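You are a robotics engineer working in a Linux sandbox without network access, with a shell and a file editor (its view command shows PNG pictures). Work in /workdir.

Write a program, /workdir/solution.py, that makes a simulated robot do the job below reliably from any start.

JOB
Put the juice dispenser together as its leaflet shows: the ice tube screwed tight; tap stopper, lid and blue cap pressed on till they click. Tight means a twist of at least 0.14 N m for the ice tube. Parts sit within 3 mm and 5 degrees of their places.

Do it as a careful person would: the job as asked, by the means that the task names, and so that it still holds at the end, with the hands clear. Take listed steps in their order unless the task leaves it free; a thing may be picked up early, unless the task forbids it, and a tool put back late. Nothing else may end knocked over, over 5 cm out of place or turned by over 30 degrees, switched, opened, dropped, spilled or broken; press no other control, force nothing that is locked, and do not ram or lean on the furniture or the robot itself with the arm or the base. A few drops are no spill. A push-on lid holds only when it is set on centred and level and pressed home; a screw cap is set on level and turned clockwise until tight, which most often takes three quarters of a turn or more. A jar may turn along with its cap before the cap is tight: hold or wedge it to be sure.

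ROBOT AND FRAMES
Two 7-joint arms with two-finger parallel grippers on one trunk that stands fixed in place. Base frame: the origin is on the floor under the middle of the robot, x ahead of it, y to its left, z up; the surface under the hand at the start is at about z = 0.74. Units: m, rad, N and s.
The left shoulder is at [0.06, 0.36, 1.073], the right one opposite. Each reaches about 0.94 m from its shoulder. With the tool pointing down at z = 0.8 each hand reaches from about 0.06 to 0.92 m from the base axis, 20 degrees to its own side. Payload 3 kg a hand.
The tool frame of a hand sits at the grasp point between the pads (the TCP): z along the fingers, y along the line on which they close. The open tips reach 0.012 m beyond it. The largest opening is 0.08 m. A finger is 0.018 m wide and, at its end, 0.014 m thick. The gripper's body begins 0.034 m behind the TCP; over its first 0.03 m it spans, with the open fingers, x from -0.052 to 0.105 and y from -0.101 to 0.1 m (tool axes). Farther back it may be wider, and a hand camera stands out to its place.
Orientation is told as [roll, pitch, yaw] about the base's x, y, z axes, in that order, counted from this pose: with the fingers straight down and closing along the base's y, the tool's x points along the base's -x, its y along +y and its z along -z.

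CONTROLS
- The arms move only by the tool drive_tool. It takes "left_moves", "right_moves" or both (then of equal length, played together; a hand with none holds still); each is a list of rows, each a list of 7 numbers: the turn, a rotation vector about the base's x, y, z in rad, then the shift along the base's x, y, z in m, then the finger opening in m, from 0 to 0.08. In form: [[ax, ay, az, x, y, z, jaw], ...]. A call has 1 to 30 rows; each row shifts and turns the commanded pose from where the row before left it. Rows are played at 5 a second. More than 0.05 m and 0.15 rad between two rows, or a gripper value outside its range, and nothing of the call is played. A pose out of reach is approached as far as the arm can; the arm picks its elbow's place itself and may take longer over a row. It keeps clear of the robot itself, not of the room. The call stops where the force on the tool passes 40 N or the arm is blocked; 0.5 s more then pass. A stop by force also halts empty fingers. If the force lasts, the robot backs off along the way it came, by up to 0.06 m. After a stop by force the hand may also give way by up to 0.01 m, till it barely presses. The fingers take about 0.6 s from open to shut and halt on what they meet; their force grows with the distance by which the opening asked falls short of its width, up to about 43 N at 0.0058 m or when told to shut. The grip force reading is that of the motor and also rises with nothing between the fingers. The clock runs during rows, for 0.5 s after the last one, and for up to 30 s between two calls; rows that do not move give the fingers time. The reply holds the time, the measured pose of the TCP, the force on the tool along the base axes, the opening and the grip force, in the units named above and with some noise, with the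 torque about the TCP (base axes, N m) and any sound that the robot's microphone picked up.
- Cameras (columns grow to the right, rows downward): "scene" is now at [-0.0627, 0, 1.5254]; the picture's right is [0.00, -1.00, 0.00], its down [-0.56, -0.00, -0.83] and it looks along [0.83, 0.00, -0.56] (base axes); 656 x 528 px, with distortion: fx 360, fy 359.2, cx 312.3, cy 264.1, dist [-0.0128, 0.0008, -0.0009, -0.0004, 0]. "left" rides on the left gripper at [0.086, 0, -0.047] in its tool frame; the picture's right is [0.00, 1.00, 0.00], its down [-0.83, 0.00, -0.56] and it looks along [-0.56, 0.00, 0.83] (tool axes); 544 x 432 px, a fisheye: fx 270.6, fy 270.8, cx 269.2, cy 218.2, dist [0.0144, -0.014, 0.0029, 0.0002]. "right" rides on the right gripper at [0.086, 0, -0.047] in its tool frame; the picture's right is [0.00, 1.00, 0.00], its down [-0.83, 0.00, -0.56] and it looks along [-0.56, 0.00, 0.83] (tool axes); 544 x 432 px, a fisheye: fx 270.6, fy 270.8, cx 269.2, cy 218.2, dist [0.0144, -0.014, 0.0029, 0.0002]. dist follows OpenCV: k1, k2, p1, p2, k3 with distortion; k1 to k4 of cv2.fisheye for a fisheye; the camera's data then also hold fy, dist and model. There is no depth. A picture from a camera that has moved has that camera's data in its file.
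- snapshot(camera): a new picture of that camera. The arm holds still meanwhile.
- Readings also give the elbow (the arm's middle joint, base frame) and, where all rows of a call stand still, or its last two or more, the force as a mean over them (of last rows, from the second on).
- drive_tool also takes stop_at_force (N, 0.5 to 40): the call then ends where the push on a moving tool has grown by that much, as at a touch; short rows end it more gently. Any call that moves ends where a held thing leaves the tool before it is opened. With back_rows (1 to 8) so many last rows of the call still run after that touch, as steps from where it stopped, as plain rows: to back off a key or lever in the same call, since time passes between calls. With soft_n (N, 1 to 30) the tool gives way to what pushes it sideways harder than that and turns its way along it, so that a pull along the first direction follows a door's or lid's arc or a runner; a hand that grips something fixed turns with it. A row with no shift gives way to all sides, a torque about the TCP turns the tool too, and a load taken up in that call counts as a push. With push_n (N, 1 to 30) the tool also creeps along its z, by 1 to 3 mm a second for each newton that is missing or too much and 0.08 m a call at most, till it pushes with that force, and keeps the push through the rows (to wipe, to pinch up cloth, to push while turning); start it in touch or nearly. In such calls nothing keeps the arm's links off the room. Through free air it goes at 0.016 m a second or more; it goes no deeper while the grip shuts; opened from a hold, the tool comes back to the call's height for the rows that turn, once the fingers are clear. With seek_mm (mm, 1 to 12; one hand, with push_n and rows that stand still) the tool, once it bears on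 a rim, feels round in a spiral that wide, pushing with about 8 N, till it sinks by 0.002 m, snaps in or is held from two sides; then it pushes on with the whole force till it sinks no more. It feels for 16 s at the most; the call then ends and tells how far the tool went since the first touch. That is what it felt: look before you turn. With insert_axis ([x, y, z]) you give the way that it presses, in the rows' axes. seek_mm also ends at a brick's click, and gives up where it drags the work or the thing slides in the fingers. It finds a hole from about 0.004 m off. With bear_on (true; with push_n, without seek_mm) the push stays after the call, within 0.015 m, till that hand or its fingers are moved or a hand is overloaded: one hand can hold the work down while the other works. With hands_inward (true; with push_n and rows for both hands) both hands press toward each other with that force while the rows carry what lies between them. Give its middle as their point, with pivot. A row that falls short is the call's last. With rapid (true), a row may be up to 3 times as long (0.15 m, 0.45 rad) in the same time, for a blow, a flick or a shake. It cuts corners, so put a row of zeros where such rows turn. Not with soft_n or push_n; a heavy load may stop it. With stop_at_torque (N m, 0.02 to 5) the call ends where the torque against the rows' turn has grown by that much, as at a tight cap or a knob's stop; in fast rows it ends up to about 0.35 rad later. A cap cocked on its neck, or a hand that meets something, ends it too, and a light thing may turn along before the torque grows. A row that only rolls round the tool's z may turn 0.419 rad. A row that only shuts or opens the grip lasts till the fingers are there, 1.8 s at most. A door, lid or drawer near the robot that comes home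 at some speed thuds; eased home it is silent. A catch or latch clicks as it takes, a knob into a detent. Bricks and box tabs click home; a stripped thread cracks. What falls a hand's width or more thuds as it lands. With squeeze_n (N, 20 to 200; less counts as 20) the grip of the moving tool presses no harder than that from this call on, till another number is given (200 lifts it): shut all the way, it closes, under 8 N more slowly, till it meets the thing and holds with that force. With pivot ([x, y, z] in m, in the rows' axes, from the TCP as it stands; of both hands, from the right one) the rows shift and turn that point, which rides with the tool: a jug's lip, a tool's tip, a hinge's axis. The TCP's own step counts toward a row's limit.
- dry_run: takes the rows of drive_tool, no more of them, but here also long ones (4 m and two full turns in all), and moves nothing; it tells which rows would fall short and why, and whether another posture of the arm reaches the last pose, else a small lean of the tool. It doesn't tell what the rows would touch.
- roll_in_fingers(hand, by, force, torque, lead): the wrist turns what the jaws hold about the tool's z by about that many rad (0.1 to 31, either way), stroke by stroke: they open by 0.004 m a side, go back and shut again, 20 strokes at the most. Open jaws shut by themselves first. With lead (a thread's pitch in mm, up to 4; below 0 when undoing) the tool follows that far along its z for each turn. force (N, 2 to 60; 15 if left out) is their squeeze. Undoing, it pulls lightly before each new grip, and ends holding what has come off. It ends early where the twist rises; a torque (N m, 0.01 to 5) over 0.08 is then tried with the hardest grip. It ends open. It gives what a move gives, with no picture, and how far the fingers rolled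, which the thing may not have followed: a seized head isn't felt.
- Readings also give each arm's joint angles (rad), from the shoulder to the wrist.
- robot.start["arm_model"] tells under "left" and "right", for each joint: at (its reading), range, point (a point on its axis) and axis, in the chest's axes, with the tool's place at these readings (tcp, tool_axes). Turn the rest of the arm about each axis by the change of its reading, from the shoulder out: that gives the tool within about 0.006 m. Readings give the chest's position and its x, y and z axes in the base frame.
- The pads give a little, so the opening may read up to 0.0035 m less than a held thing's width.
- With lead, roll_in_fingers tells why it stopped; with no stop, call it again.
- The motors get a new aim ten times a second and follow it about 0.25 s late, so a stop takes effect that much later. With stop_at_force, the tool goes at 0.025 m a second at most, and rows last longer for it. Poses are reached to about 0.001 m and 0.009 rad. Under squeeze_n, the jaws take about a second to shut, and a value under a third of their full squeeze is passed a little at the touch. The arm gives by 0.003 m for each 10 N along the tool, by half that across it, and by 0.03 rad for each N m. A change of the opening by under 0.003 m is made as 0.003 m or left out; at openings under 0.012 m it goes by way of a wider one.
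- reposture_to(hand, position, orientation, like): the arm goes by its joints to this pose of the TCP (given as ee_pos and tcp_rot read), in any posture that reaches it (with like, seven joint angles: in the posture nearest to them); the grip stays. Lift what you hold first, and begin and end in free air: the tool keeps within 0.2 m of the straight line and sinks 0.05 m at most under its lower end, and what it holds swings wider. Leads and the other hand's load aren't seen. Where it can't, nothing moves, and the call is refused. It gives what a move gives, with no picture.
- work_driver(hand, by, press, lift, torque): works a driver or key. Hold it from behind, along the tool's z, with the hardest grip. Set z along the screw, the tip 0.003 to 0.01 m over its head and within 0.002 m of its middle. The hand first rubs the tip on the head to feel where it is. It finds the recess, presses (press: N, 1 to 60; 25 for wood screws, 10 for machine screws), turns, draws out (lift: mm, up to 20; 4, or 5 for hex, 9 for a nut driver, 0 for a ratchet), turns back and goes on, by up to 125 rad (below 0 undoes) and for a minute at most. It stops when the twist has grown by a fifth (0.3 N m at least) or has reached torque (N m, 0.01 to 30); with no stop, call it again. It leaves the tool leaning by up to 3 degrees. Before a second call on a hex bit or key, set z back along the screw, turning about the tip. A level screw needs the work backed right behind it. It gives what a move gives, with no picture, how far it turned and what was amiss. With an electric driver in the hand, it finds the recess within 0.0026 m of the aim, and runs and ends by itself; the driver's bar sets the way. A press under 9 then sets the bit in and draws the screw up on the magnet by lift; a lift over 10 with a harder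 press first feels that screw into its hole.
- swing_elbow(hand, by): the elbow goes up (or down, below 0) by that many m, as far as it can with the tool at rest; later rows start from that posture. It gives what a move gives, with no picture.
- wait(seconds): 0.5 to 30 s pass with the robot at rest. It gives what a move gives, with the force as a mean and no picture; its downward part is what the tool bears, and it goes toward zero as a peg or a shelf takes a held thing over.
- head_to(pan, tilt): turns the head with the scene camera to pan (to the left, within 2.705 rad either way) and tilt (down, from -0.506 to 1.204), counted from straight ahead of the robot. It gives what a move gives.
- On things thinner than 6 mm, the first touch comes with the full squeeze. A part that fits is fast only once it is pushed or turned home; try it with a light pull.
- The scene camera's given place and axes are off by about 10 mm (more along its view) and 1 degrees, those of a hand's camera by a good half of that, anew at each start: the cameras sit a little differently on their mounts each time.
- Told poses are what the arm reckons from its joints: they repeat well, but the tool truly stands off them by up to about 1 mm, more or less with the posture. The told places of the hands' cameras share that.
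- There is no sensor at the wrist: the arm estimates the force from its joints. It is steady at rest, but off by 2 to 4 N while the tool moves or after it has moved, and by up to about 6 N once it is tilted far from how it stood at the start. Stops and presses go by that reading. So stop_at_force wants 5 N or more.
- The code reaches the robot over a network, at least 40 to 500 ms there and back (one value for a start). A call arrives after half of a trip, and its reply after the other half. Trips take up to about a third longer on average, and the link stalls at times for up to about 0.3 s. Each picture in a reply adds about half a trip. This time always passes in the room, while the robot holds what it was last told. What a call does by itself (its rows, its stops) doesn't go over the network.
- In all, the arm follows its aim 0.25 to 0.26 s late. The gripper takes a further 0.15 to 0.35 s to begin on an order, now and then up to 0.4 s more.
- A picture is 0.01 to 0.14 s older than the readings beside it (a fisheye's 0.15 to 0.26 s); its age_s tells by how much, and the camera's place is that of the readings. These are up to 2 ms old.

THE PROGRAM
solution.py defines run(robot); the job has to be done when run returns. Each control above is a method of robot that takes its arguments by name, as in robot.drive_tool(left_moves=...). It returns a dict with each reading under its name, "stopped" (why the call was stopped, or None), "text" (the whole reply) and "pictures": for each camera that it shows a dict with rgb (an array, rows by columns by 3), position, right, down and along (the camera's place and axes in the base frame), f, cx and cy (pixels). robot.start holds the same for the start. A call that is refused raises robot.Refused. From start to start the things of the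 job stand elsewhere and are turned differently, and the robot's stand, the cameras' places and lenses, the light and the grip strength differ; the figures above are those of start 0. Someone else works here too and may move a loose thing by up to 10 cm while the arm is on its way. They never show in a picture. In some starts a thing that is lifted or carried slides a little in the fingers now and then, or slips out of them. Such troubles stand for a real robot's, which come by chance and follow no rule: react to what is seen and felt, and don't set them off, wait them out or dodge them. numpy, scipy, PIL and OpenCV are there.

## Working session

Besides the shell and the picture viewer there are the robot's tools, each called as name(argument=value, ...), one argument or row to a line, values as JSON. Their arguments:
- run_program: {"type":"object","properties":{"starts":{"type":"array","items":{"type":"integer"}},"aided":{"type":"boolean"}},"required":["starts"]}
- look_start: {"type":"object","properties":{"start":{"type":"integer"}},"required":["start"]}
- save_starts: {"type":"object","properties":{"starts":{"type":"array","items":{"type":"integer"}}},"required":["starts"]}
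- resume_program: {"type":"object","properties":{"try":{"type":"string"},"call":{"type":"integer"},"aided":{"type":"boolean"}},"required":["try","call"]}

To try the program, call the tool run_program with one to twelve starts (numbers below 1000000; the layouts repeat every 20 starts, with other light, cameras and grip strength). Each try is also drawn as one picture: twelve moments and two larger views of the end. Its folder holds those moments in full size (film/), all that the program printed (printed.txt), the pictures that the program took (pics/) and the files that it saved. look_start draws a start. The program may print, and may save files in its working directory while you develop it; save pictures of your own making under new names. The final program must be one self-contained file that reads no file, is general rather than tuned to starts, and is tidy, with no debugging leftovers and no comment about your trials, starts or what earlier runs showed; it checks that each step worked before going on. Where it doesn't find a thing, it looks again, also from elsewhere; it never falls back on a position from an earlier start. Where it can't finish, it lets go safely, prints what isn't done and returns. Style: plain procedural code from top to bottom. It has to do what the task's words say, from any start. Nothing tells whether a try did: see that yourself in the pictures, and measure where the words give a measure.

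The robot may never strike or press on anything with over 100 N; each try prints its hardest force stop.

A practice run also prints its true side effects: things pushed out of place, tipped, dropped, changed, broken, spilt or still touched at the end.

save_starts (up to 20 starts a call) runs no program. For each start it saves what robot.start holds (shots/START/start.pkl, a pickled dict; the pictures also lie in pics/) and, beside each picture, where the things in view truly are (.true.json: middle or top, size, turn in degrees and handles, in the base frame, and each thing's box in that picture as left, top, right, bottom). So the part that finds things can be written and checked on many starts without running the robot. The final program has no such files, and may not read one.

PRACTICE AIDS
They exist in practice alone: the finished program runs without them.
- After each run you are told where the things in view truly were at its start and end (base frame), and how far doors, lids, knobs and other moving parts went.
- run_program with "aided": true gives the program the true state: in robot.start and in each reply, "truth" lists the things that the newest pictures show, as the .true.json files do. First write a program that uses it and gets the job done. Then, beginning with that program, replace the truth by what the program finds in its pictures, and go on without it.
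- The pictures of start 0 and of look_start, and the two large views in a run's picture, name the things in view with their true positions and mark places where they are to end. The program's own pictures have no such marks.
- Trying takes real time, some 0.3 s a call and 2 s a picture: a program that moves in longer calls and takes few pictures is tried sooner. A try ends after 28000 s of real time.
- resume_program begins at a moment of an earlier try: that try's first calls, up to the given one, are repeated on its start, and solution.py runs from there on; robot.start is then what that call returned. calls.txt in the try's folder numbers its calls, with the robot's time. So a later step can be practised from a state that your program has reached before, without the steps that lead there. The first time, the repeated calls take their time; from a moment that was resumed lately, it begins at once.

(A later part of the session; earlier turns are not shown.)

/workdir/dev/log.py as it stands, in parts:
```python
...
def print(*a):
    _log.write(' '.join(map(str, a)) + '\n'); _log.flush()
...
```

run_program(
  starts=[2035,2036,2037,2038,2039,2040,2041,2042,2043,2044,2045,2046],
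)

```text
start 2035: the program ran to its end; ended at 539 s after 234 calls; force stops 0; side effects: none; picture: runs/054_start2035/film.png
truly, at the start (base frame, m): dispenser stand middle [0.528, 0.205, 0.808], turned -129.0 degrees; drip cup middle [0.402, 0.009, 0.754], turned -92.0 degrees; drip grid middle [0.4, -0.086, 0.773], turned -92.0 degrees; dispenser tank middle [0.488, 0.54, 0.811], turned -88.0 degrees; tap stopper middle [0.469, -0.053, 0.759], turned -92.0 degrees; ice tube middle [0.556, 0.422, 0.828], turned -88.0 degrees; dispenser lid middle [0.559, -0.014, 0.759], turned -92.0 degrees; ice tube cap middle [0.516, -0.135, 0.753], turned -92.0 degrees; dispenser parts tray middle [0.489, -0.059, 0.754], turned -92.0 degrees; dispenser tank tray middle [0.468, 0.499, 0.747], turned -88.0 degrees; dispenser leaflet middle [0.799, 0.185, 0.873], turned -90.0 degrees; ripe mango bottle middle [0.585, -0.46, 0.814], turned -40.0 degrees
truly, at the end (base frame, m): dispenser stand middle [0.515, 0.213, 0.808], turned -72.0 degrees; drip cup middle [0.457, 0.194, 0.762], turned -60.0 degrees; drip grid middle [0.457, 0.194, 0.771], turned -43.0 degrees; dispenser tank middle [0.528, 0.217, 0.912], turned -73.0 degrees; tap stopper middle [0.457, 0.196, 0.882], turned -91.0 degrees; ice tube middle [0.55, 0.224, 0.934], turned -97.0 degrees; dispenser lid middle [0.55, 0.224, 0.986], turned -56.0 degrees; ice tube cap middle [0.55, 0.224, 1.016], turned -88.0 degrees; ripe mango bottle middle [0.585, -0.46, 0.814], turned -40.0 degrees; dispenser tank tray middle [0.468, 0.499, 0.747], turned -88.0 degrees; green mango bottle middle [0.585, -0.545, 0.814], turned -15.0 degrees; mango milk bottle middle [0.585, -0.63, 0.814],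 turned 60.0 degrees
The dispenser is put together.

start 2036: the program ran to its end; ended at 681 s after 280 calls; force stops 0; side effects: none; picture: runs/054_start2036/film.png
truly, at the start (base frame, m): dispenser stand middle [0.498, 0.131, 0.808], turned 65.0 degrees; drip cup middle [0.407, -0.089, 0.754], turned -90.0 degrees; drip grid middle [0.409, -0.184, 0.773], turned -90.0 degrees; dispenser tank middle [0.497, 0.436, 0.811], turned -90.0 degrees; tap stopper middle [0.477, -0.149, 0.759], turned -90.0 degrees; ice tube middle [0.56, 0.316, 0.828], turned -90.0 degrees; dispenser lid middle [0.565, -0.106, 0.759], turned -90.0 degrees; ice tube cap middle [0.527, -0.229, 0.753], turned -90.0 degrees; dispenser parts tray middle [0.497, -0.154, 0.754], turned -90.0 degrees; dispenser leaflet middle [0.801, 0.078, 0.873], turned -95.0 degrees; dispenser tank tray middle [0.475, 0.396, 0.747], turned -90.0 degrees; ripe mango bottle middle [0.585, -0.56, 0.814], turned -40.0 degrees; green mango bottle middle [0.745, -0.56, 0.814], turned 10.0 degrees; green mango bottle middle [0.585, -0.645, 0.814], turned -15.0 degrees
truly, at the end (base frame, m): dispenser stand middle [0.484, 0.124, 0.808], turned -58.0 degrees; drip cup middle [0.432, 0.09, 0.762], turned -26.0 degrees; drip grid middle [0.432, 0.09, 0.771], turned 91.0 degrees; dispenser tank middle [0.495, 0.131, 0.912], turned -60.0 degrees; tap stopper middle [0.431, 0.094, 0.882], turned -45.0 degrees; ice tube middle [0.515, 0.143, 0.934], turned -96.0 degrees; dispenser lid middle [0.515, 0.143, 0.986], turned -60.0 degrees; ice tube cap middle [0.515, 0.143, 1.016], turned -88.0 degrees; dispenser tank tray middle [0.475, 0.396, 0.747], turned -90.0 degrees; ripe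 mango bottle middle [0.585, -0.56, 0.814], turned -40.0 degrees; dispenser parts tray middle [0.498, -0.154, 0.754], turned -90.0 degrees; green mango bottle middle [0.585, -0.645, 0.814], turned -15.0 degrees
Trouble: the hand touched something on its way to the cup
Trouble: the grid is not where it was
The dispenser is put together.

start 2037: the program ran to its end; ended at 464 s after 234 calls; force stops 0; side effects: none; picture: runs/054_start2037/film.png
truly, at the start (base frame, m): dispenser stand middle [0.575, 0.114, 0.808], turned 163.0 degrees; drip cup middle [0.45, -0.117, 0.754], turned -89.0 degrees; drip grid middle [0.454, -0.212, 0.773], turned -89.0 degrees; dispenser tank middle [0.559, 0.445, 0.811], turned -93.0 degrees; tap stopper middle [0.521, -0.175, 0.759], turned -89.0 degrees; ice tube middle [0.617, 0.322, 0.828], turned -93.0 degrees; dispenser lid middle [0.608, -0.13, 0.759], turned -89.0 degrees; ice tube cap middle [0.574, -0.254, 0.753], turned -89.0 degrees; dispenser parts tray middle [0.542, -0.18, 0.754], turned -89.0 degrees; ripe mango bottle middle [0.635, -0.56, 0.814], turned -40.0 degrees; dispenser leaflet middle [0.828, 0.038, 0.873], turned -86.0 degrees
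truly, at the end (base frame, m): dispenser stand middle [0.564, 0.111, 0.808], turned -81.0 degrees; drip cup middle [0.503, 0.103, 0.762], turned -50.0 degrees; drip grid middle [0.503, 0.103, 0.771], turned -21.0 degrees; dispenser tank middle [0.577, 0.114, 0.912], turned -82.0 degrees; tap stopper middle [0.504, 0.103, 0.882], turned -91.0 degrees; ice tube middle [0.6, 0.117, 0.934], turned -92.0 degrees; dispenser lid middle [0.6, 0.117, 0.986], turned -60.0 degrees; ice tube cap middle [0.6, 0.117, 1.016], turned -99.0 degrees; dispenser tank tray middle [0.535, 0.406, 0.747], turned -93.0 degrees; ripe mango bottle middle [0.635, -0.56, 0.814], turned -40.0 degrees; dispenser parts tray middle [0.542, -0.18, 0.754], turned -89.0 degrees
The dispenser is put together.

start 2038: the program ran to its end; ended at 437 s after 236 calls; force stops 0; side effects: none; picture: runs/054_start2038/film.png
truly, at the start (base frame, m): dispenser stand middle [0.449, 0.167, 0.808], turned 110.0 degrees; drip cup middle [0.402, -0.011, 0.754], turned -89.0 degrees; drip grid middle [0.405, -0.106, 0.773], turned -89.0 degrees; dispenser tank middle [0.505, 0.465, 0.811], turned -93.0 degrees; tap stopper middle [0.473, -0.07, 0.759], turned -89.0 degrees; ice tube middle [0.563, 0.342, 0.828], turned -93.0 degrees; dispenser lid middle [0.56, -0.025, 0.759], turned -89.0 degrees; ice tube cap middle [0.524, -0.149, 0.753], turned -89.0 degrees; dispenser leaflet middle [0.786, 0.178, 0.873], turned -84.0 degrees; dispenser parts tray middle [0.493, -0.074, 0.754], turned -89.0 degrees; dispenser tank tray middle [0.482, 0.426, 0.747], turned -93.0 degrees; ripe mango bottle middle [0.585, -0.51, 0.814], turned -40.0 degrees; green mango bottle middle [0.745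, -0.51, 0.814], turned 10.0 degrees
truly, at the end (base frame, m): dispenser stand middle [0.464, 0.175, 0.808], turned -68.0 degrees; drip cup middle [0.408, 0.153, 0.762], turned -63.0 degrees; drip grid middle [0.408, 0.154, 0.771], turned -25.0 degrees; dispenser tank middle [0.476, 0.179, 0.912], turned -69.0 degrees; tap stopper middle [0.407, 0.153, 0.882], turned -82.0 degrees; ice tube middle [0.498, 0.187, 0.934], turned -113.0 degrees; dispenser lid middle [0.498, 0.187, 0.986], turned -51.0 degrees; ice tube cap middle [0.498, 0.187, 1.016], turned -82.0 degrees; ripe mango bottle middle [0.585, -0.51, 0.814], turned -40.0 degrees; dispenser tank tray middle [0.482, 0.426, 0.747], turned -93.0 degrees; green mango bottle middle [0.585, -0.595, 0.814], turned -15.0 degrees
The dispenser is put together.

start 2039: the program ran to its end; ended at 453 s after 237 calls; force stops 0; side effects: none; picture: runs/054_start2039/film.png
truly, at the start (base frame, m): dispenser stand middle [0.474, 0.158, 0.808], turned 140.0 degrees; drip cup middle [0.456, -0.04, 0.754], turned -89.0 degrees; drip grid middle [0.459, -0.135, 0.773], turned -89.0 degrees; dispenser tank middle [0.552, 0.511, 0.811], turned -90.0 degrees; tap stopper middle [0.526, -0.099, 0.759], turned -89.0 degrees; ice tube middle [0.615, 0.391, 0.828], turned -90.0 degrees; dispenser lid middle [0.614, -0.055, 0.759], turned -89.0 degrees; ice tube cap middle [0.577, -0.178, 0.753], turned -89.0 degrees; dispenser parts tray middle [0.546, -0.104, 0.754], turned -89.0 degrees; ripe mango bottle middle [0.635, -0.51, 0.814], turned -40.0 degrees; dispenser leaflet middle [0.838, 0.09, 0.873], turned -87.0 degrees; green mango bottle middle [0.795, -0.51, 0.814], turned 10.0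 degrees; dispenser tank tray middle [0.53, 0.471, 0.747], turned -90.0 degrees; green mango bottle middle [0.635, -0.595, 0.814], turned -15.0 degrees
truly, at the end (base frame, m): dispenser stand middle [0.477, 0.18, 0.808], turned -74.0 degrees; drip cup middle [0.419, 0.163, 0.762], turned -72.0 degrees; drip grid middle [0.418, 0.163, 0.771], turned -41.0 degrees; dispenser tank middle [0.489, 0.184, 0.912], turned -75.0 degrees; tap stopper middle [0.418, 0.165, 0.882], turned -90.0 degrees; ice tube middle [0.512, 0.189, 0.934], turned -96.0 degrees; dispenser lid middle [0.512, 0.189, 0.986], turned -58.0 degrees; ice tube cap middle [0.512, 0.189, 1.016], turned -89.0 degrees; dispenser tank tray middle [0.53, 0.471, 0.747], turned -90.0 degrees; ripe mango bottle middle [0.635, -0.51, 0.814], turned -40.0 degrees; green mango bottle middle [0.635, -0.595, 0.814], turned -15.0 degrees
The dispenser is put together.

start 2040: the program ran to its end; ended at 612 s after 291 calls; force stops 0; side effects: none; picture: runs/054_start2040/film.png
truly, at the start (base frame, m): dispenser stand middle [0.761, 0.157, 0.808], turned 82.0 degrees; drip cup middle [0.653, -0.084, 0.754], turned -92.0 degrees; drip grid middle [0.651, -0.179, 0.773], turned -92.0 degrees; dispenser tank middle [0.757, 0.46, 0.811], turned -91.0 degrees; tap stopper middle [0.721, -0.146, 0.759], turned -92.0 degrees; ice tube middle [0.818, 0.339, 0.828], turned -91.0 degrees; dispenser lid middle [0.81, -0.106, 0.759], turned -92.0 degrees; ice tube cap middle [0.768, -0.228, 0.753], turned -92.0 degrees; dispenser parts tray middle [0.74, -0.152, 0.754], turned -92.0 degrees; ripe mango bottle middle [0.835, -0.51, 0.814], turned -40.0 degrees; dispenser tank tray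 middle [0.735, 0.421, 0.747], turned -91.0 degrees
truly, at the end (base frame, m): dispenser stand middle [0.671, 0.136, 0.808], turned -62.0 degrees; drip cup middle [0.617, 0.107, 0.762], turned -60.0 degrees; drip grid middle [0.618, 0.107, 0.771], turned -72.0 degrees; dispenser tank middle [0.682, 0.143, 0.912], turned -63.0 degrees; tap stopper middle [0.616, 0.109, 0.882], turned -72.0 degrees; ice tube middle [0.703, 0.153, 0.934], turned -91.0 degrees; dispenser lid middle [0.703, 0.153, 0.986], turned -62.0 degrees; ice tube cap middle [0.703, 0.153, 1.016], turned -94.0 degrees
Trouble: the left hand was stopped: stopped in row 2 (left hand): the held thing left the tool; the commanded pose is now the measured one
The dispenser is put together.

start 2041: the program ran to its end; ended at 615 s after 260 calls; force stops 0; side effects: none; picture: runs/054_start2041/film.png
truly, at the start (base frame, m): dispenser stand middle [0.493, 0.116, 0.808], turned 63.0 degrees; drip cup middle [0.406, -0.119, 0.754], turned -89.0 degrees; drip grid middle [0.41, -0.213, 0.773], turned -89.0 degrees; dispenser tank middle [0.497, 0.427, 0.811], turned -81.0 degrees; tap stopper middle [0.478, -0.177, 0.759], turned -89.0 degrees; ice tube middle [0.578, 0.318, 0.828], turned -81.0 degrees; dispenser lid middle [0.564, -0.132, 0.759], turned -89.0 degrees; ice tube cap middle [0.53, -0.256, 0.753], turned -89.0 degrees; dispenser leaflet middle [0.783, 0.066, 0.873], turned -89.0 degrees; dispenser parts tray middle [0.498, -0.181, 0.754], turned -89.0 degrees; ripe mango bottle middle [0.585, -0.56, 0.814], turned -40.0 degrees; dispenser tank tray middle [0.482, 0.384, 0.747], turned -81.0 degrees; green mango bottle middle [0.745, -0.56, 0.814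], turned 10.0 degrees; green mango bottle middle [0.585, -0.645, 0.814], turned -15.0 degrees
truly, at the end (base frame, m): dispenser stand middle [0.476, 0.1, 0.808], turned -70.0 degrees; drip cup middle [0.419, 0.079, 0.762], turned -21.0 degrees; drip grid middle [0.419, 0.08, 0.771], turned 9.0 degrees; dispenser tank middle [0.488, 0.105, 0.912], turned -71.0 degrees; tap stopper middle [0.418, 0.081, 0.882], turned -52.0 degrees; ice tube middle [0.51, 0.112, 0.934], turned -78.0 degrees; dispenser lid middle [0.51, 0.112, 0.986], turned -60.0 degrees; ice tube cap middle [0.51, 0.112, 1.016], turned -93.0 degrees; dispenser tank tray middle [0.482, 0.384, 0.747], turned -81.0 degrees; ripe mango bottle middle [0.585, -0.56, 0.814], turned -40.0 degrees; dispenser parts tray middle [0.492, -0.185, 0.754], turned -88.0 degrees; green mango bottle middle [0.585, -0.645, 0.814], turned -15.0 degrees
Trouble: the fingers did not close on the lid
The dispenser is put together.

start 2042: the program ran to its end; ended at 497 s after 245 calls; force stops 0; side effects: none; picture: runs/054_start2042/film.png
truly, at the start (base frame, m): dispenser stand middle [0.403, 0.067, 0.808], turned -60.0 degrees; drip cup middle [0.354, -0.133, 0.754], turned -90.0 degrees; drip grid middle [0.356, -0.228, 0.773], turned -90.0 degrees; dispenser tank middle [0.465, 0.379, 0.811], turned -92.0 degrees; tap stopper middle [0.424, -0.192, 0.759], turned -90.0 degrees; ice tube middle [0.523, 0.256, 0.828], turned -92.0 degrees; dispenser lid middle [0.512, -0.149, 0.759], turned -90.0 degrees; ice tube cap middle [0.474, -0.272, 0.753], turned -90.0 degrees; ripe mango bottle middle [0.535, -0.61, 0.814], turned -40.0 degrees; dispenser leaflet middle [0.743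, 0.042, 0.873], turned -83.0 degrees; green mango bottle middle [0.695, -0.61, 0.814], turned 10.0 degrees; green mango bottle middle [0.535, -0.695, 0.814], turned -15.0 degrees; dispenser tank tray middle [0.441, 0.34, 0.747], turned -92.0 degrees; dispenser parts tray middle [0.444, -0.197, 0.754], turned -90.0 degrees; mango milk bottle middle [0.695, -0.695, 0.814], turned 35.0 degrees
truly, at the end (base frame, m): dispenser stand middle [0.454, 0.06, 0.808], turned -60.0 degrees; drip cup middle [0.401, 0.029, 0.762], turned 3.0 degrees; drip grid middle [0.402, 0.028, 0.771], turned 150.0 degrees; dispenser tank middle [0.465, 0.065, 0.912], turned -61.0 degrees; tap stopper middle [0.401, 0.029, 0.882], turned 149.0 degrees; ice tube middle [0.485, 0.077, 0.934], turned -91.0 degrees; dispenser lid middle [0.485, 0.077, 0.986], turned -57.0 degrees; ice tube cap middle [0.485, 0.077, 1.016], turned -97.0 degrees; dispenser tank tray middle [0.441, 0.34, 0.747], turned -92.0 degrees; ripe mango bottle middle [0.535, -0.61, 0.814], turned -40.0 degrees; dispenser parts tray middle [0.444, -0.197, 0.754], turned -90.0 degrees
The dispenser is put together.

start 2043: the program ran to its end; ended at 451 s after 233 calls; force stops 0; side effects: none; picture: runs/054_start2043/film.png
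truly, at the start (base frame, m): dispenser stand middle [0.58, 0.116, 0.808], turned -90.0 degrees; drip cup middle [0.447, -0.052, 0.754], turned -85.0 degrees; drip grid middle [0.457, -0.147, 0.773], turned -85.0 degrees; dispenser tank middle [0.552, 0.469, 0.811], turned -88.0 degrees; tap stopper middle [0.522, -0.106, 0.759], turned -85.0 degrees; ice tube middle [0.618, 0.351, 0.828], turned -88.0 degrees; dispenser lid middle [0.606, -0.056, 0.759], turned -85.0 degrees; ice tube cap middle [0.579, -0.181, 0.753], turned -85.0 degrees; dispenser parts tray middle [0.542, -0.109, 0.754], turned -85.0 degrees; dispenser leaflet middle [0.849, 0.141, 0.873], turned -81.0 degrees; ripe mango bottle middle [0.635, -0.51, 0.814], turned -40.0 degrees; dispenser tank tray middle [0.531, 0.428, 0.747], turned -88.0 degrees
truly, at the end (base frame, m): dispenser stand middle [0.568, 0.156, 0.808], turned -74.0 degrees; drip cup middle [0.508, 0.14, 0.762], turned -68.0 degrees; drip grid middle [0.509, 0.14, 0.771], turned -26.0 degrees; dispenser tank middle [0.58, 0.16, 0.912], turned -75.0 degrees; tap stopper middle [0.509, 0.141, 0.882], turned -88.0 degrees; ice tube middle [0.602, 0.166, 0.934], turned -91.0 degrees; dispenser lid middle [0.602, 0.166, 0.986], turned -61.0 degrees; ice tube cap middle [0.602, 0.166, 1.016], turned -90.0 degrees; dispenser tank tray middle [0.531, 0.428, 0.747], turned -88.0 degrees; ripe mango bottle middle [0.635, -0.51, 0.814], turned -40.0 degrees; green mango bottle middle [0.635, -0.595, 0.814], turned -15.0 degrees
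The dispenser is put together.

start 2044: the program ran to its end; ended at 534 s after 235 calls; force stops 0; side effects: none; picture: runs/054_start2044/film.png
truly, at the start (base frame, m): dispenser stand middle [0.445, 0.05, 0.808], turned 64.0 degrees; drip cup middle [0.403, -0.154, 0.754], turned -92.0 degrees; drip grid middle [0.403, -0.249, 0.773], turned -92.0 degrees; dispenser tank middle [0.522, 0.366, 0.811], turned -92.0 degrees; tap stopper middle [0.472, -0.216, 0.759], turned -92.0 degrees; ice tube middle [0.581, 0.244, 0.828], turned -92.0 degrees; dispenser lid middle [0.561, -0.176, 0.759], turned -92.0 degrees; ice tube cap middle [0.519, -0.298, 0.753], turned -92.0 degrees; dispenser parts tray middle [0.492, -0.222, 0.754], turned -92.0 degrees; ripe mango bottle middle [0.585, -0.61, 0.814], turned -40.0 degrees
truly, at the end (base frame, m): dispenser stand middle [0.465, 0.05, 0.808], turned -68.0 degrees; drip cup middle [0.409, 0.027, 0.762], turned -11.0 degrees; drip grid middle [0.408, 0.027, 0.771], turned 163.0 degrees; dispenser tank middle [0.478, 0.055, 0.912], turned -67.0 degrees; tap stopper middle [0.409, 0.026, 0.882], turned -55.0 degrees; ice tube middle [0.499, 0.064, 0.934], turned -88.0 degrees; dispenser lid middle [0.499, 0.064, 0.986], turned -58.0 degrees; ice tube cap middle [0.499, 0.064, 1.016], turned -93.0 degrees; dispenser tank tray middle [0.499, 0.327, 0.747], turned -92.0 degrees; dispenser parts tray middle [0.492, -0.222, 0.754], turned -92.0 degrees; ripe mango bottle middle [0.585, -0.61, 0.814], turned -40.0 degrees
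The dispenser is put together.

start 2045: the program ran to its end; ended at 446 s after 236 calls; force stops 0; side effects: none; picture: runs/054_start2045/film.png
truly, at the start (base frame, m): dispenser stand middle [0.413, 0.262, 0.808], turned 140.0 degrees; drip cup middle [0.35, 0.055, 0.754], turned -92.0 degrees; drip grid middle [0.349, -0.04, 0.773], turned -92.0 degrees; dispenser tank middle [0.454, 0.586, 0.811], turned -96.0 degrees; tap stopper middle [0.419, -0.007, 0.759], turned -92.0 degrees; ice tube middle [0.505, 0.46, 0.828], turned -96.0 degrees; dispenser lid middle [0.508, 0.033, 0.759], turned -92.0 degrees; ice tube cap middle [0.466, -0.089, 0.753], turned -92.0 degrees; dispenser parts tray middle [0.438, -0.013, 0.754], turned -92.0 degrees; dispenser leaflet middle [0.729, 0.25, 0.873], turned -93.0 degrees; ripe mango bottle middle [0.535, -0.41, 0.814], turned -40.0 degrees; green mango bottle middle [0.695, -0.41, 0.814], turned 10.0 degrees; dispenser tank tray middle [0.428, 0.548, 0.747], turned -96.0 degrees; green mango bottle middle [0.535, -0.495, 0.814], turned -15.0 degrees; mango milk bottle middle [0.695, -0.495, 0.814], turned 35.0 degrees
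truly, at the end (base frame, m): dispenser stand middle [0.468, 0.26, 0.808], turned -81.0 degrees; drip cup middle [0.407, 0.25, 0.762], turned -77.0 degrees; drip grid middle [0.407, 0.25, 0.771], turned -49.0 degrees; dispenser tank middle [0.481, 0.262, 0.912], turned -82.0 degrees; tap stopper middle [0.408, 0.252, 0.882], turned -108.0 degrees; ice tube middle [0.504, 0.265, 0.934], turned -101.0 degrees; dispenser lid middle [0.504, 0.265, 0.986], turned -58.0 degrees; ice tube cap middle [0.504, 0.265, 1.016], turned -81.0 degrees; ripe mango bottle middle [0.535, -0.41, 0.814], turned -40.0 degrees; green mango bottle middle [0.535, -0.495, 0.814], turned -15.0 degrees; dispenser tank tray middle [0.428, 0.548, 0.747], turned -96.0 degrees; mango milk bottle middle [0.535, -0.58, 0.814], turned 60.0 degrees; green mango bottle middle [0.695, -0.41, 0.814], turned 10.0 degrees; mango milk bottle middle [0.695, -0.495, 0.814], turned 35.0 degrees
The dispenser is put together.

start 2046: the program ran to its end; ended at 495 s after 250 calls; force stops 0; side effects: none; picture: runs/054_start2046/film.png
truly, at the start (base frame, m): dispenser stand middle [0.438, 0.098, 0.808], turned -109.0 degrees; drip cup middle [0.405, -0.097, 0.754], turned -90.0 degrees; drip grid middle [0.406, -0.192, 0.773], turned -90.0 degrees; dispenser tank middle [0.519, 0.394, 0.811], turned -93.0 degrees; tap stopper middle [0.474, -0.158, 0.759], turned -90.0 degrees; ice tube middle [0.576, 0.271, 0.828], turned -93.0 degrees; dispenser lid middle [0.562, -0.116, 0.759], turned -90.0 degrees; ice tube cap middle [0.523, -0.238, 0.753], turned -90.0 degrees; dispenser tank tray middle [0.495, 0.355, 0.747], turned -93.0 degrees; dispenser leaflet middle [0.774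, 0.058, 0.873], turned -90.0 degrees; dispenser parts tray middle [0.494, -0.163, 0.754], turned -90.0 degrees; ripe mango bottle middle [0.585, -0.56, 0.814], turned -40.0 degrees; green mango bottle middle [0.745, -0.56, 0.814], turned 10.0 degrees
truly, at the end (base frame, m): dispenser stand middle [0.451, 0.1, 0.808], turned -75.0 degrees; drip cup middle [0.392, 0.085, 0.762], turned -43.0 degrees; drip grid middle [0.391, 0.085, 0.771], turned -1.0 degrees; dispenser tank middle [0.464, 0.103, 0.912], turned -75.0 degrees; tap stopper middle [0.393, 0.084, 0.882], turned -60.0 degrees; ice tube middle [0.486, 0.109, 0.934], turned -86.0 degrees; dispenser lid middle [0.486, 0.109, 0.986], turned -59.0 degrees; ice tube cap middle [0.486, 0.109, 1.016], turned -88.0 degrees; dispenser tank tray middle [0.495, 0.355, 0.747], turned -93.0 degrees; ripe mango bottle middle [0.585, -0.56, 0.814], turned -40.0 degrees; dispenser parts tray middle [0.494, -0.163, 0.754], turned -90.0 degrees; green mango bottle middle [0.585, -0.645, 0.814], turned -15.0 degrees
The dispenser is put together.
```

```bash
cd /workdir && cmp solution.py dev/solution_054.py && cmp solution.py runs/054_start2046/solution.py && echo "same file as run"; python3 - <<'EOF'
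import numpy as np
# start: stand x,y,yaw, cup, grid, tank x,y,yaw, stopper, tube, lid, cap (mm)
D={2035:(515,213,-72,457,194,457,194,528,217,-73,457,196,550,224,550,224,550,224),
2036:(484,124,-58,432,90,432,90,495,131,-60,431,94,515,143,515,143,515,143),
2037:(564,111,-81,503,103,503,103,577,114,-82,504,103,600,117,600,117,600,117),
2038:(464,175,-68,408,153,408,154,476,179,-69,407,153,498,187,498,187,498,187),
2039:(477,180,-74,419,163,418,163,489,184,-75,418,165,512,189,512,189,512,189),
2040:(671,136,-62,617,107,618,107,682,143,-63,616,109,703,153,703,153,703,153),
2041:(476,100,-70,419,79,419,80,488,105,-71,418,81,510,112,510,112,510,112),
2042:(454,60,-60,401,29,402,28,465,65,-61,401,29,485,77,485,77,485,77),
2043:(568,156,-74,508,140,509,140,580,160,-75,509,141,602,166,602,166,602,166),
2044:(465,50,-68,409,27,408,27,478,55,-67,409,26,499,64,499,64,499,64),
2045:(468,260,-81,407,250,407,250,481,262,-82,408,252,504,265,504,265,504,265),
2046:(451,100,-75,392,85,391,85,464,103,-75,393,84,486,109,486,109,486,109)}
t=lambda a:np.array([np.cos(np.radians(a-90)),np.sin(np.radians(a-90))])
for k,v in D.items():
    v=np.array(v,float); col=v[:2]-35*t(v[2]); ax=v[7:9]-23.5*t(v[9]); n=np.linalg.norm
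    print(k,'cup %.1f grid %.1f tank %.1f turn %d stopper %.1f tube %.1f lid %.1f cap %.1f'%(n(v[3:5]-col-97*t(v[2])),n(v[5:7]-v[3:5]),n(ax-col),abs(v[9]-v[2]),n(v[10:12]-ax-97*t(v[9])),n(v[12:14]-ax),n(v[14:16]-ax),n(v[16:18]-v[14:16])))
EOF
for s in 2036 2040 2041; do echo $s; cat runs/054_start$s/printed.txt; done; grep -n "roll_in" runs/054_start2040/calls.txt
```

```text
same file as run
2035 cup 1.0 grid 0.0 tank 2.2 turn 1 stopper 0.9 tube 0.5 lid 0.5 cap 0.0
2036 cup 1.3 grid 0.0 tank 1.7 turn 2 stopper 0.4 tube 0.4 lid 0.4 cap 0.0
2037 cup 1.7 grid 0.0 tank 1.9 turn 1 stopper 0.8 tube 0.4 lid 0.4 cap 0.0
2038 cup 1.9 grid 1.0 tank 1.6 turn 1 stopper 0.5 tube 0.4 lid 0.4 cap 0.0
2039 cup 1.6 grid 1.0 tank 1.1 turn 1 stopper 0.0 tube 1.1 lid 1.1 cap 0.0
2040 cup 0.8 grid 1.0 tank 1.6 turn 1 stopper 0.8 tube 0.7 lid 0.7 cap 0.0
2041 cup 1.3 grid 1.0 tank 1.5 turn 1 stopper 0.5 tube 0.7 lid 0.7 cap 0.0
2042 cup 0.7 grid 1.4 tank 1.7 turn 1 stopper 0.5 tube 0.8 lid 0.8 cap 0.0
2043 cup 1.2 grid 1.0 tank 1.1 turn 1 stopper 0.0 tube 0.7 lid 0.7 cap 0.0
2044 cup 1.5 grid 1.0 tank 2.4 turn 1 stopper 1.4 tube 0.7 lid 0.7 cap 0.0
2045 cup 0.4 grid 0.0 tank 1.7 turn 1 stopper 0.3 tube 0.4 lid 0.4 cap 0.0
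2046 cup 1.4 grid 1.0 tank 1.9 turn 0 stopper 0.0 tube 0.7 lid 0.7 cap 0.0
2036
Trouble: the hand touched something on its way to the cup
Trouble: the grid is not where it was
The dispenser is put together.
2040
Trouble: the left hand was stopped: stopped in row 2 (left hand): the held thing left the tool; the commanded pose is now the measured one
The dispenser is put together.
2041
Trouble: the fingers did not close on the lid
The dispenser is put together.
239:239 520.0 s roll_in_fingers
```

View /workdir/runs/054_start2040/film.png

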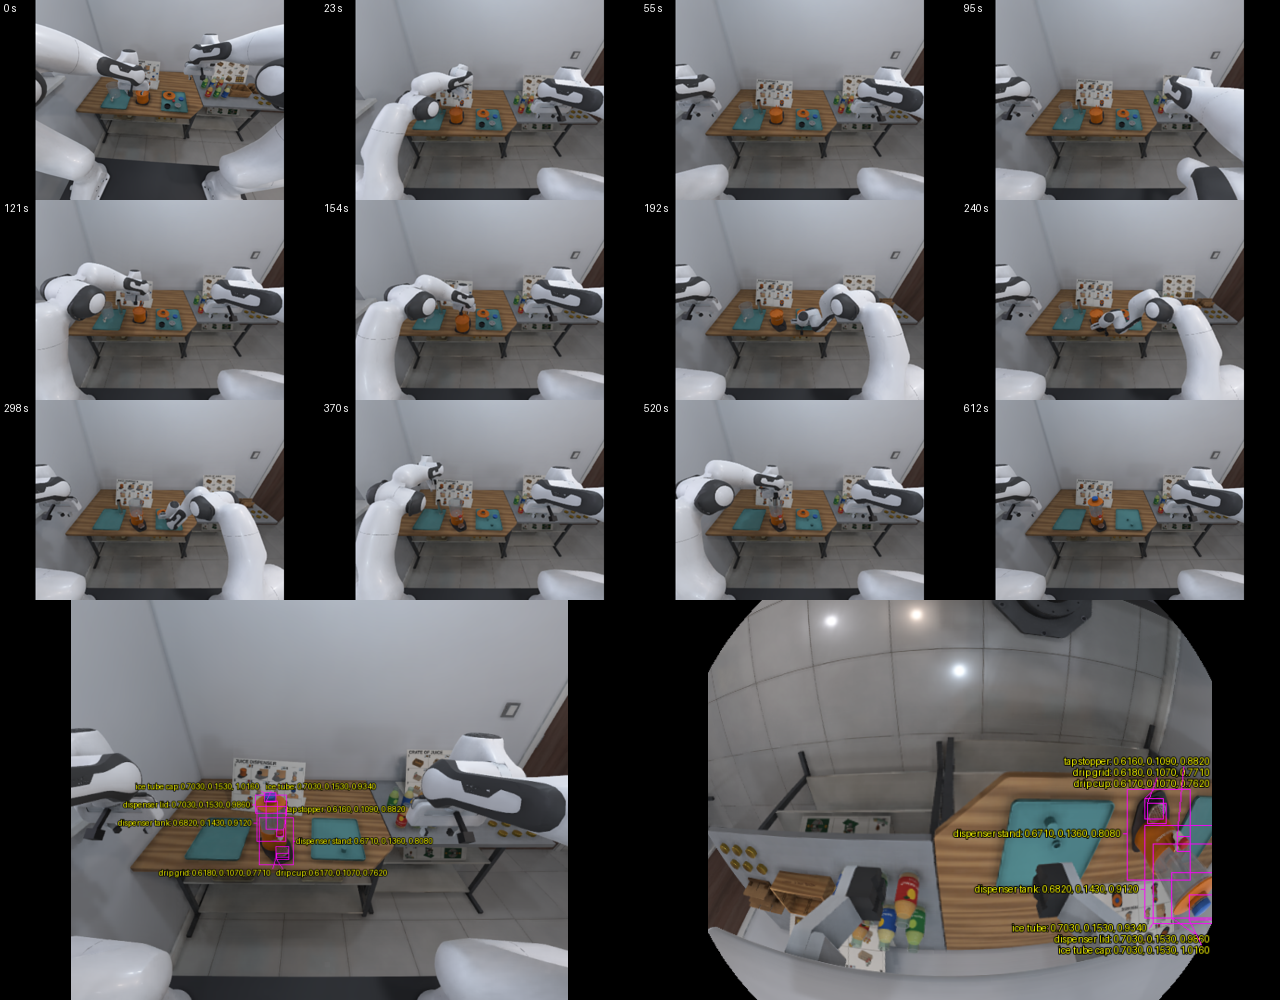

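View /workdir/runs/054_start2041/film.png

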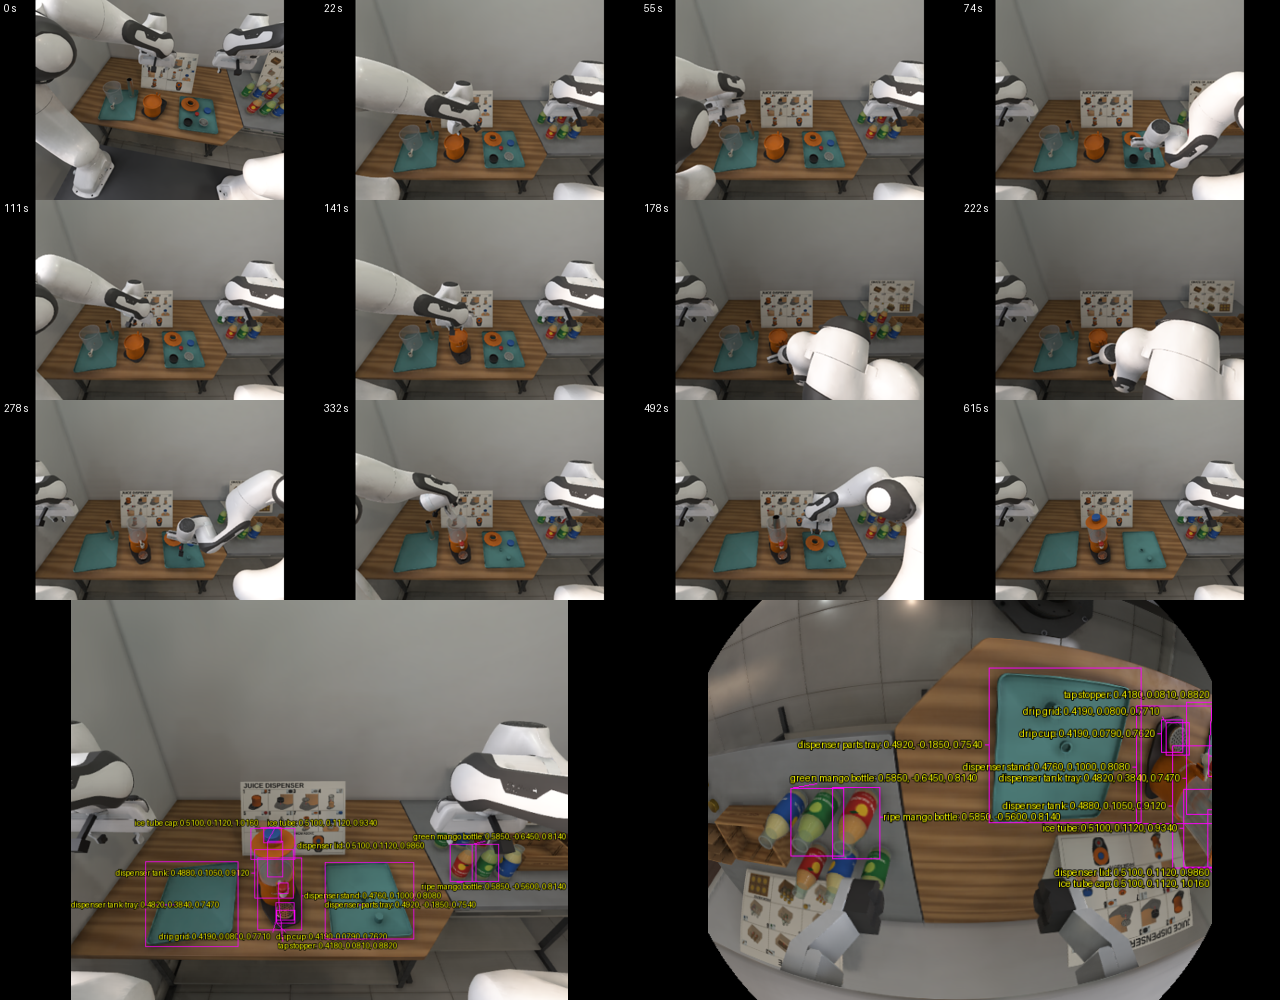

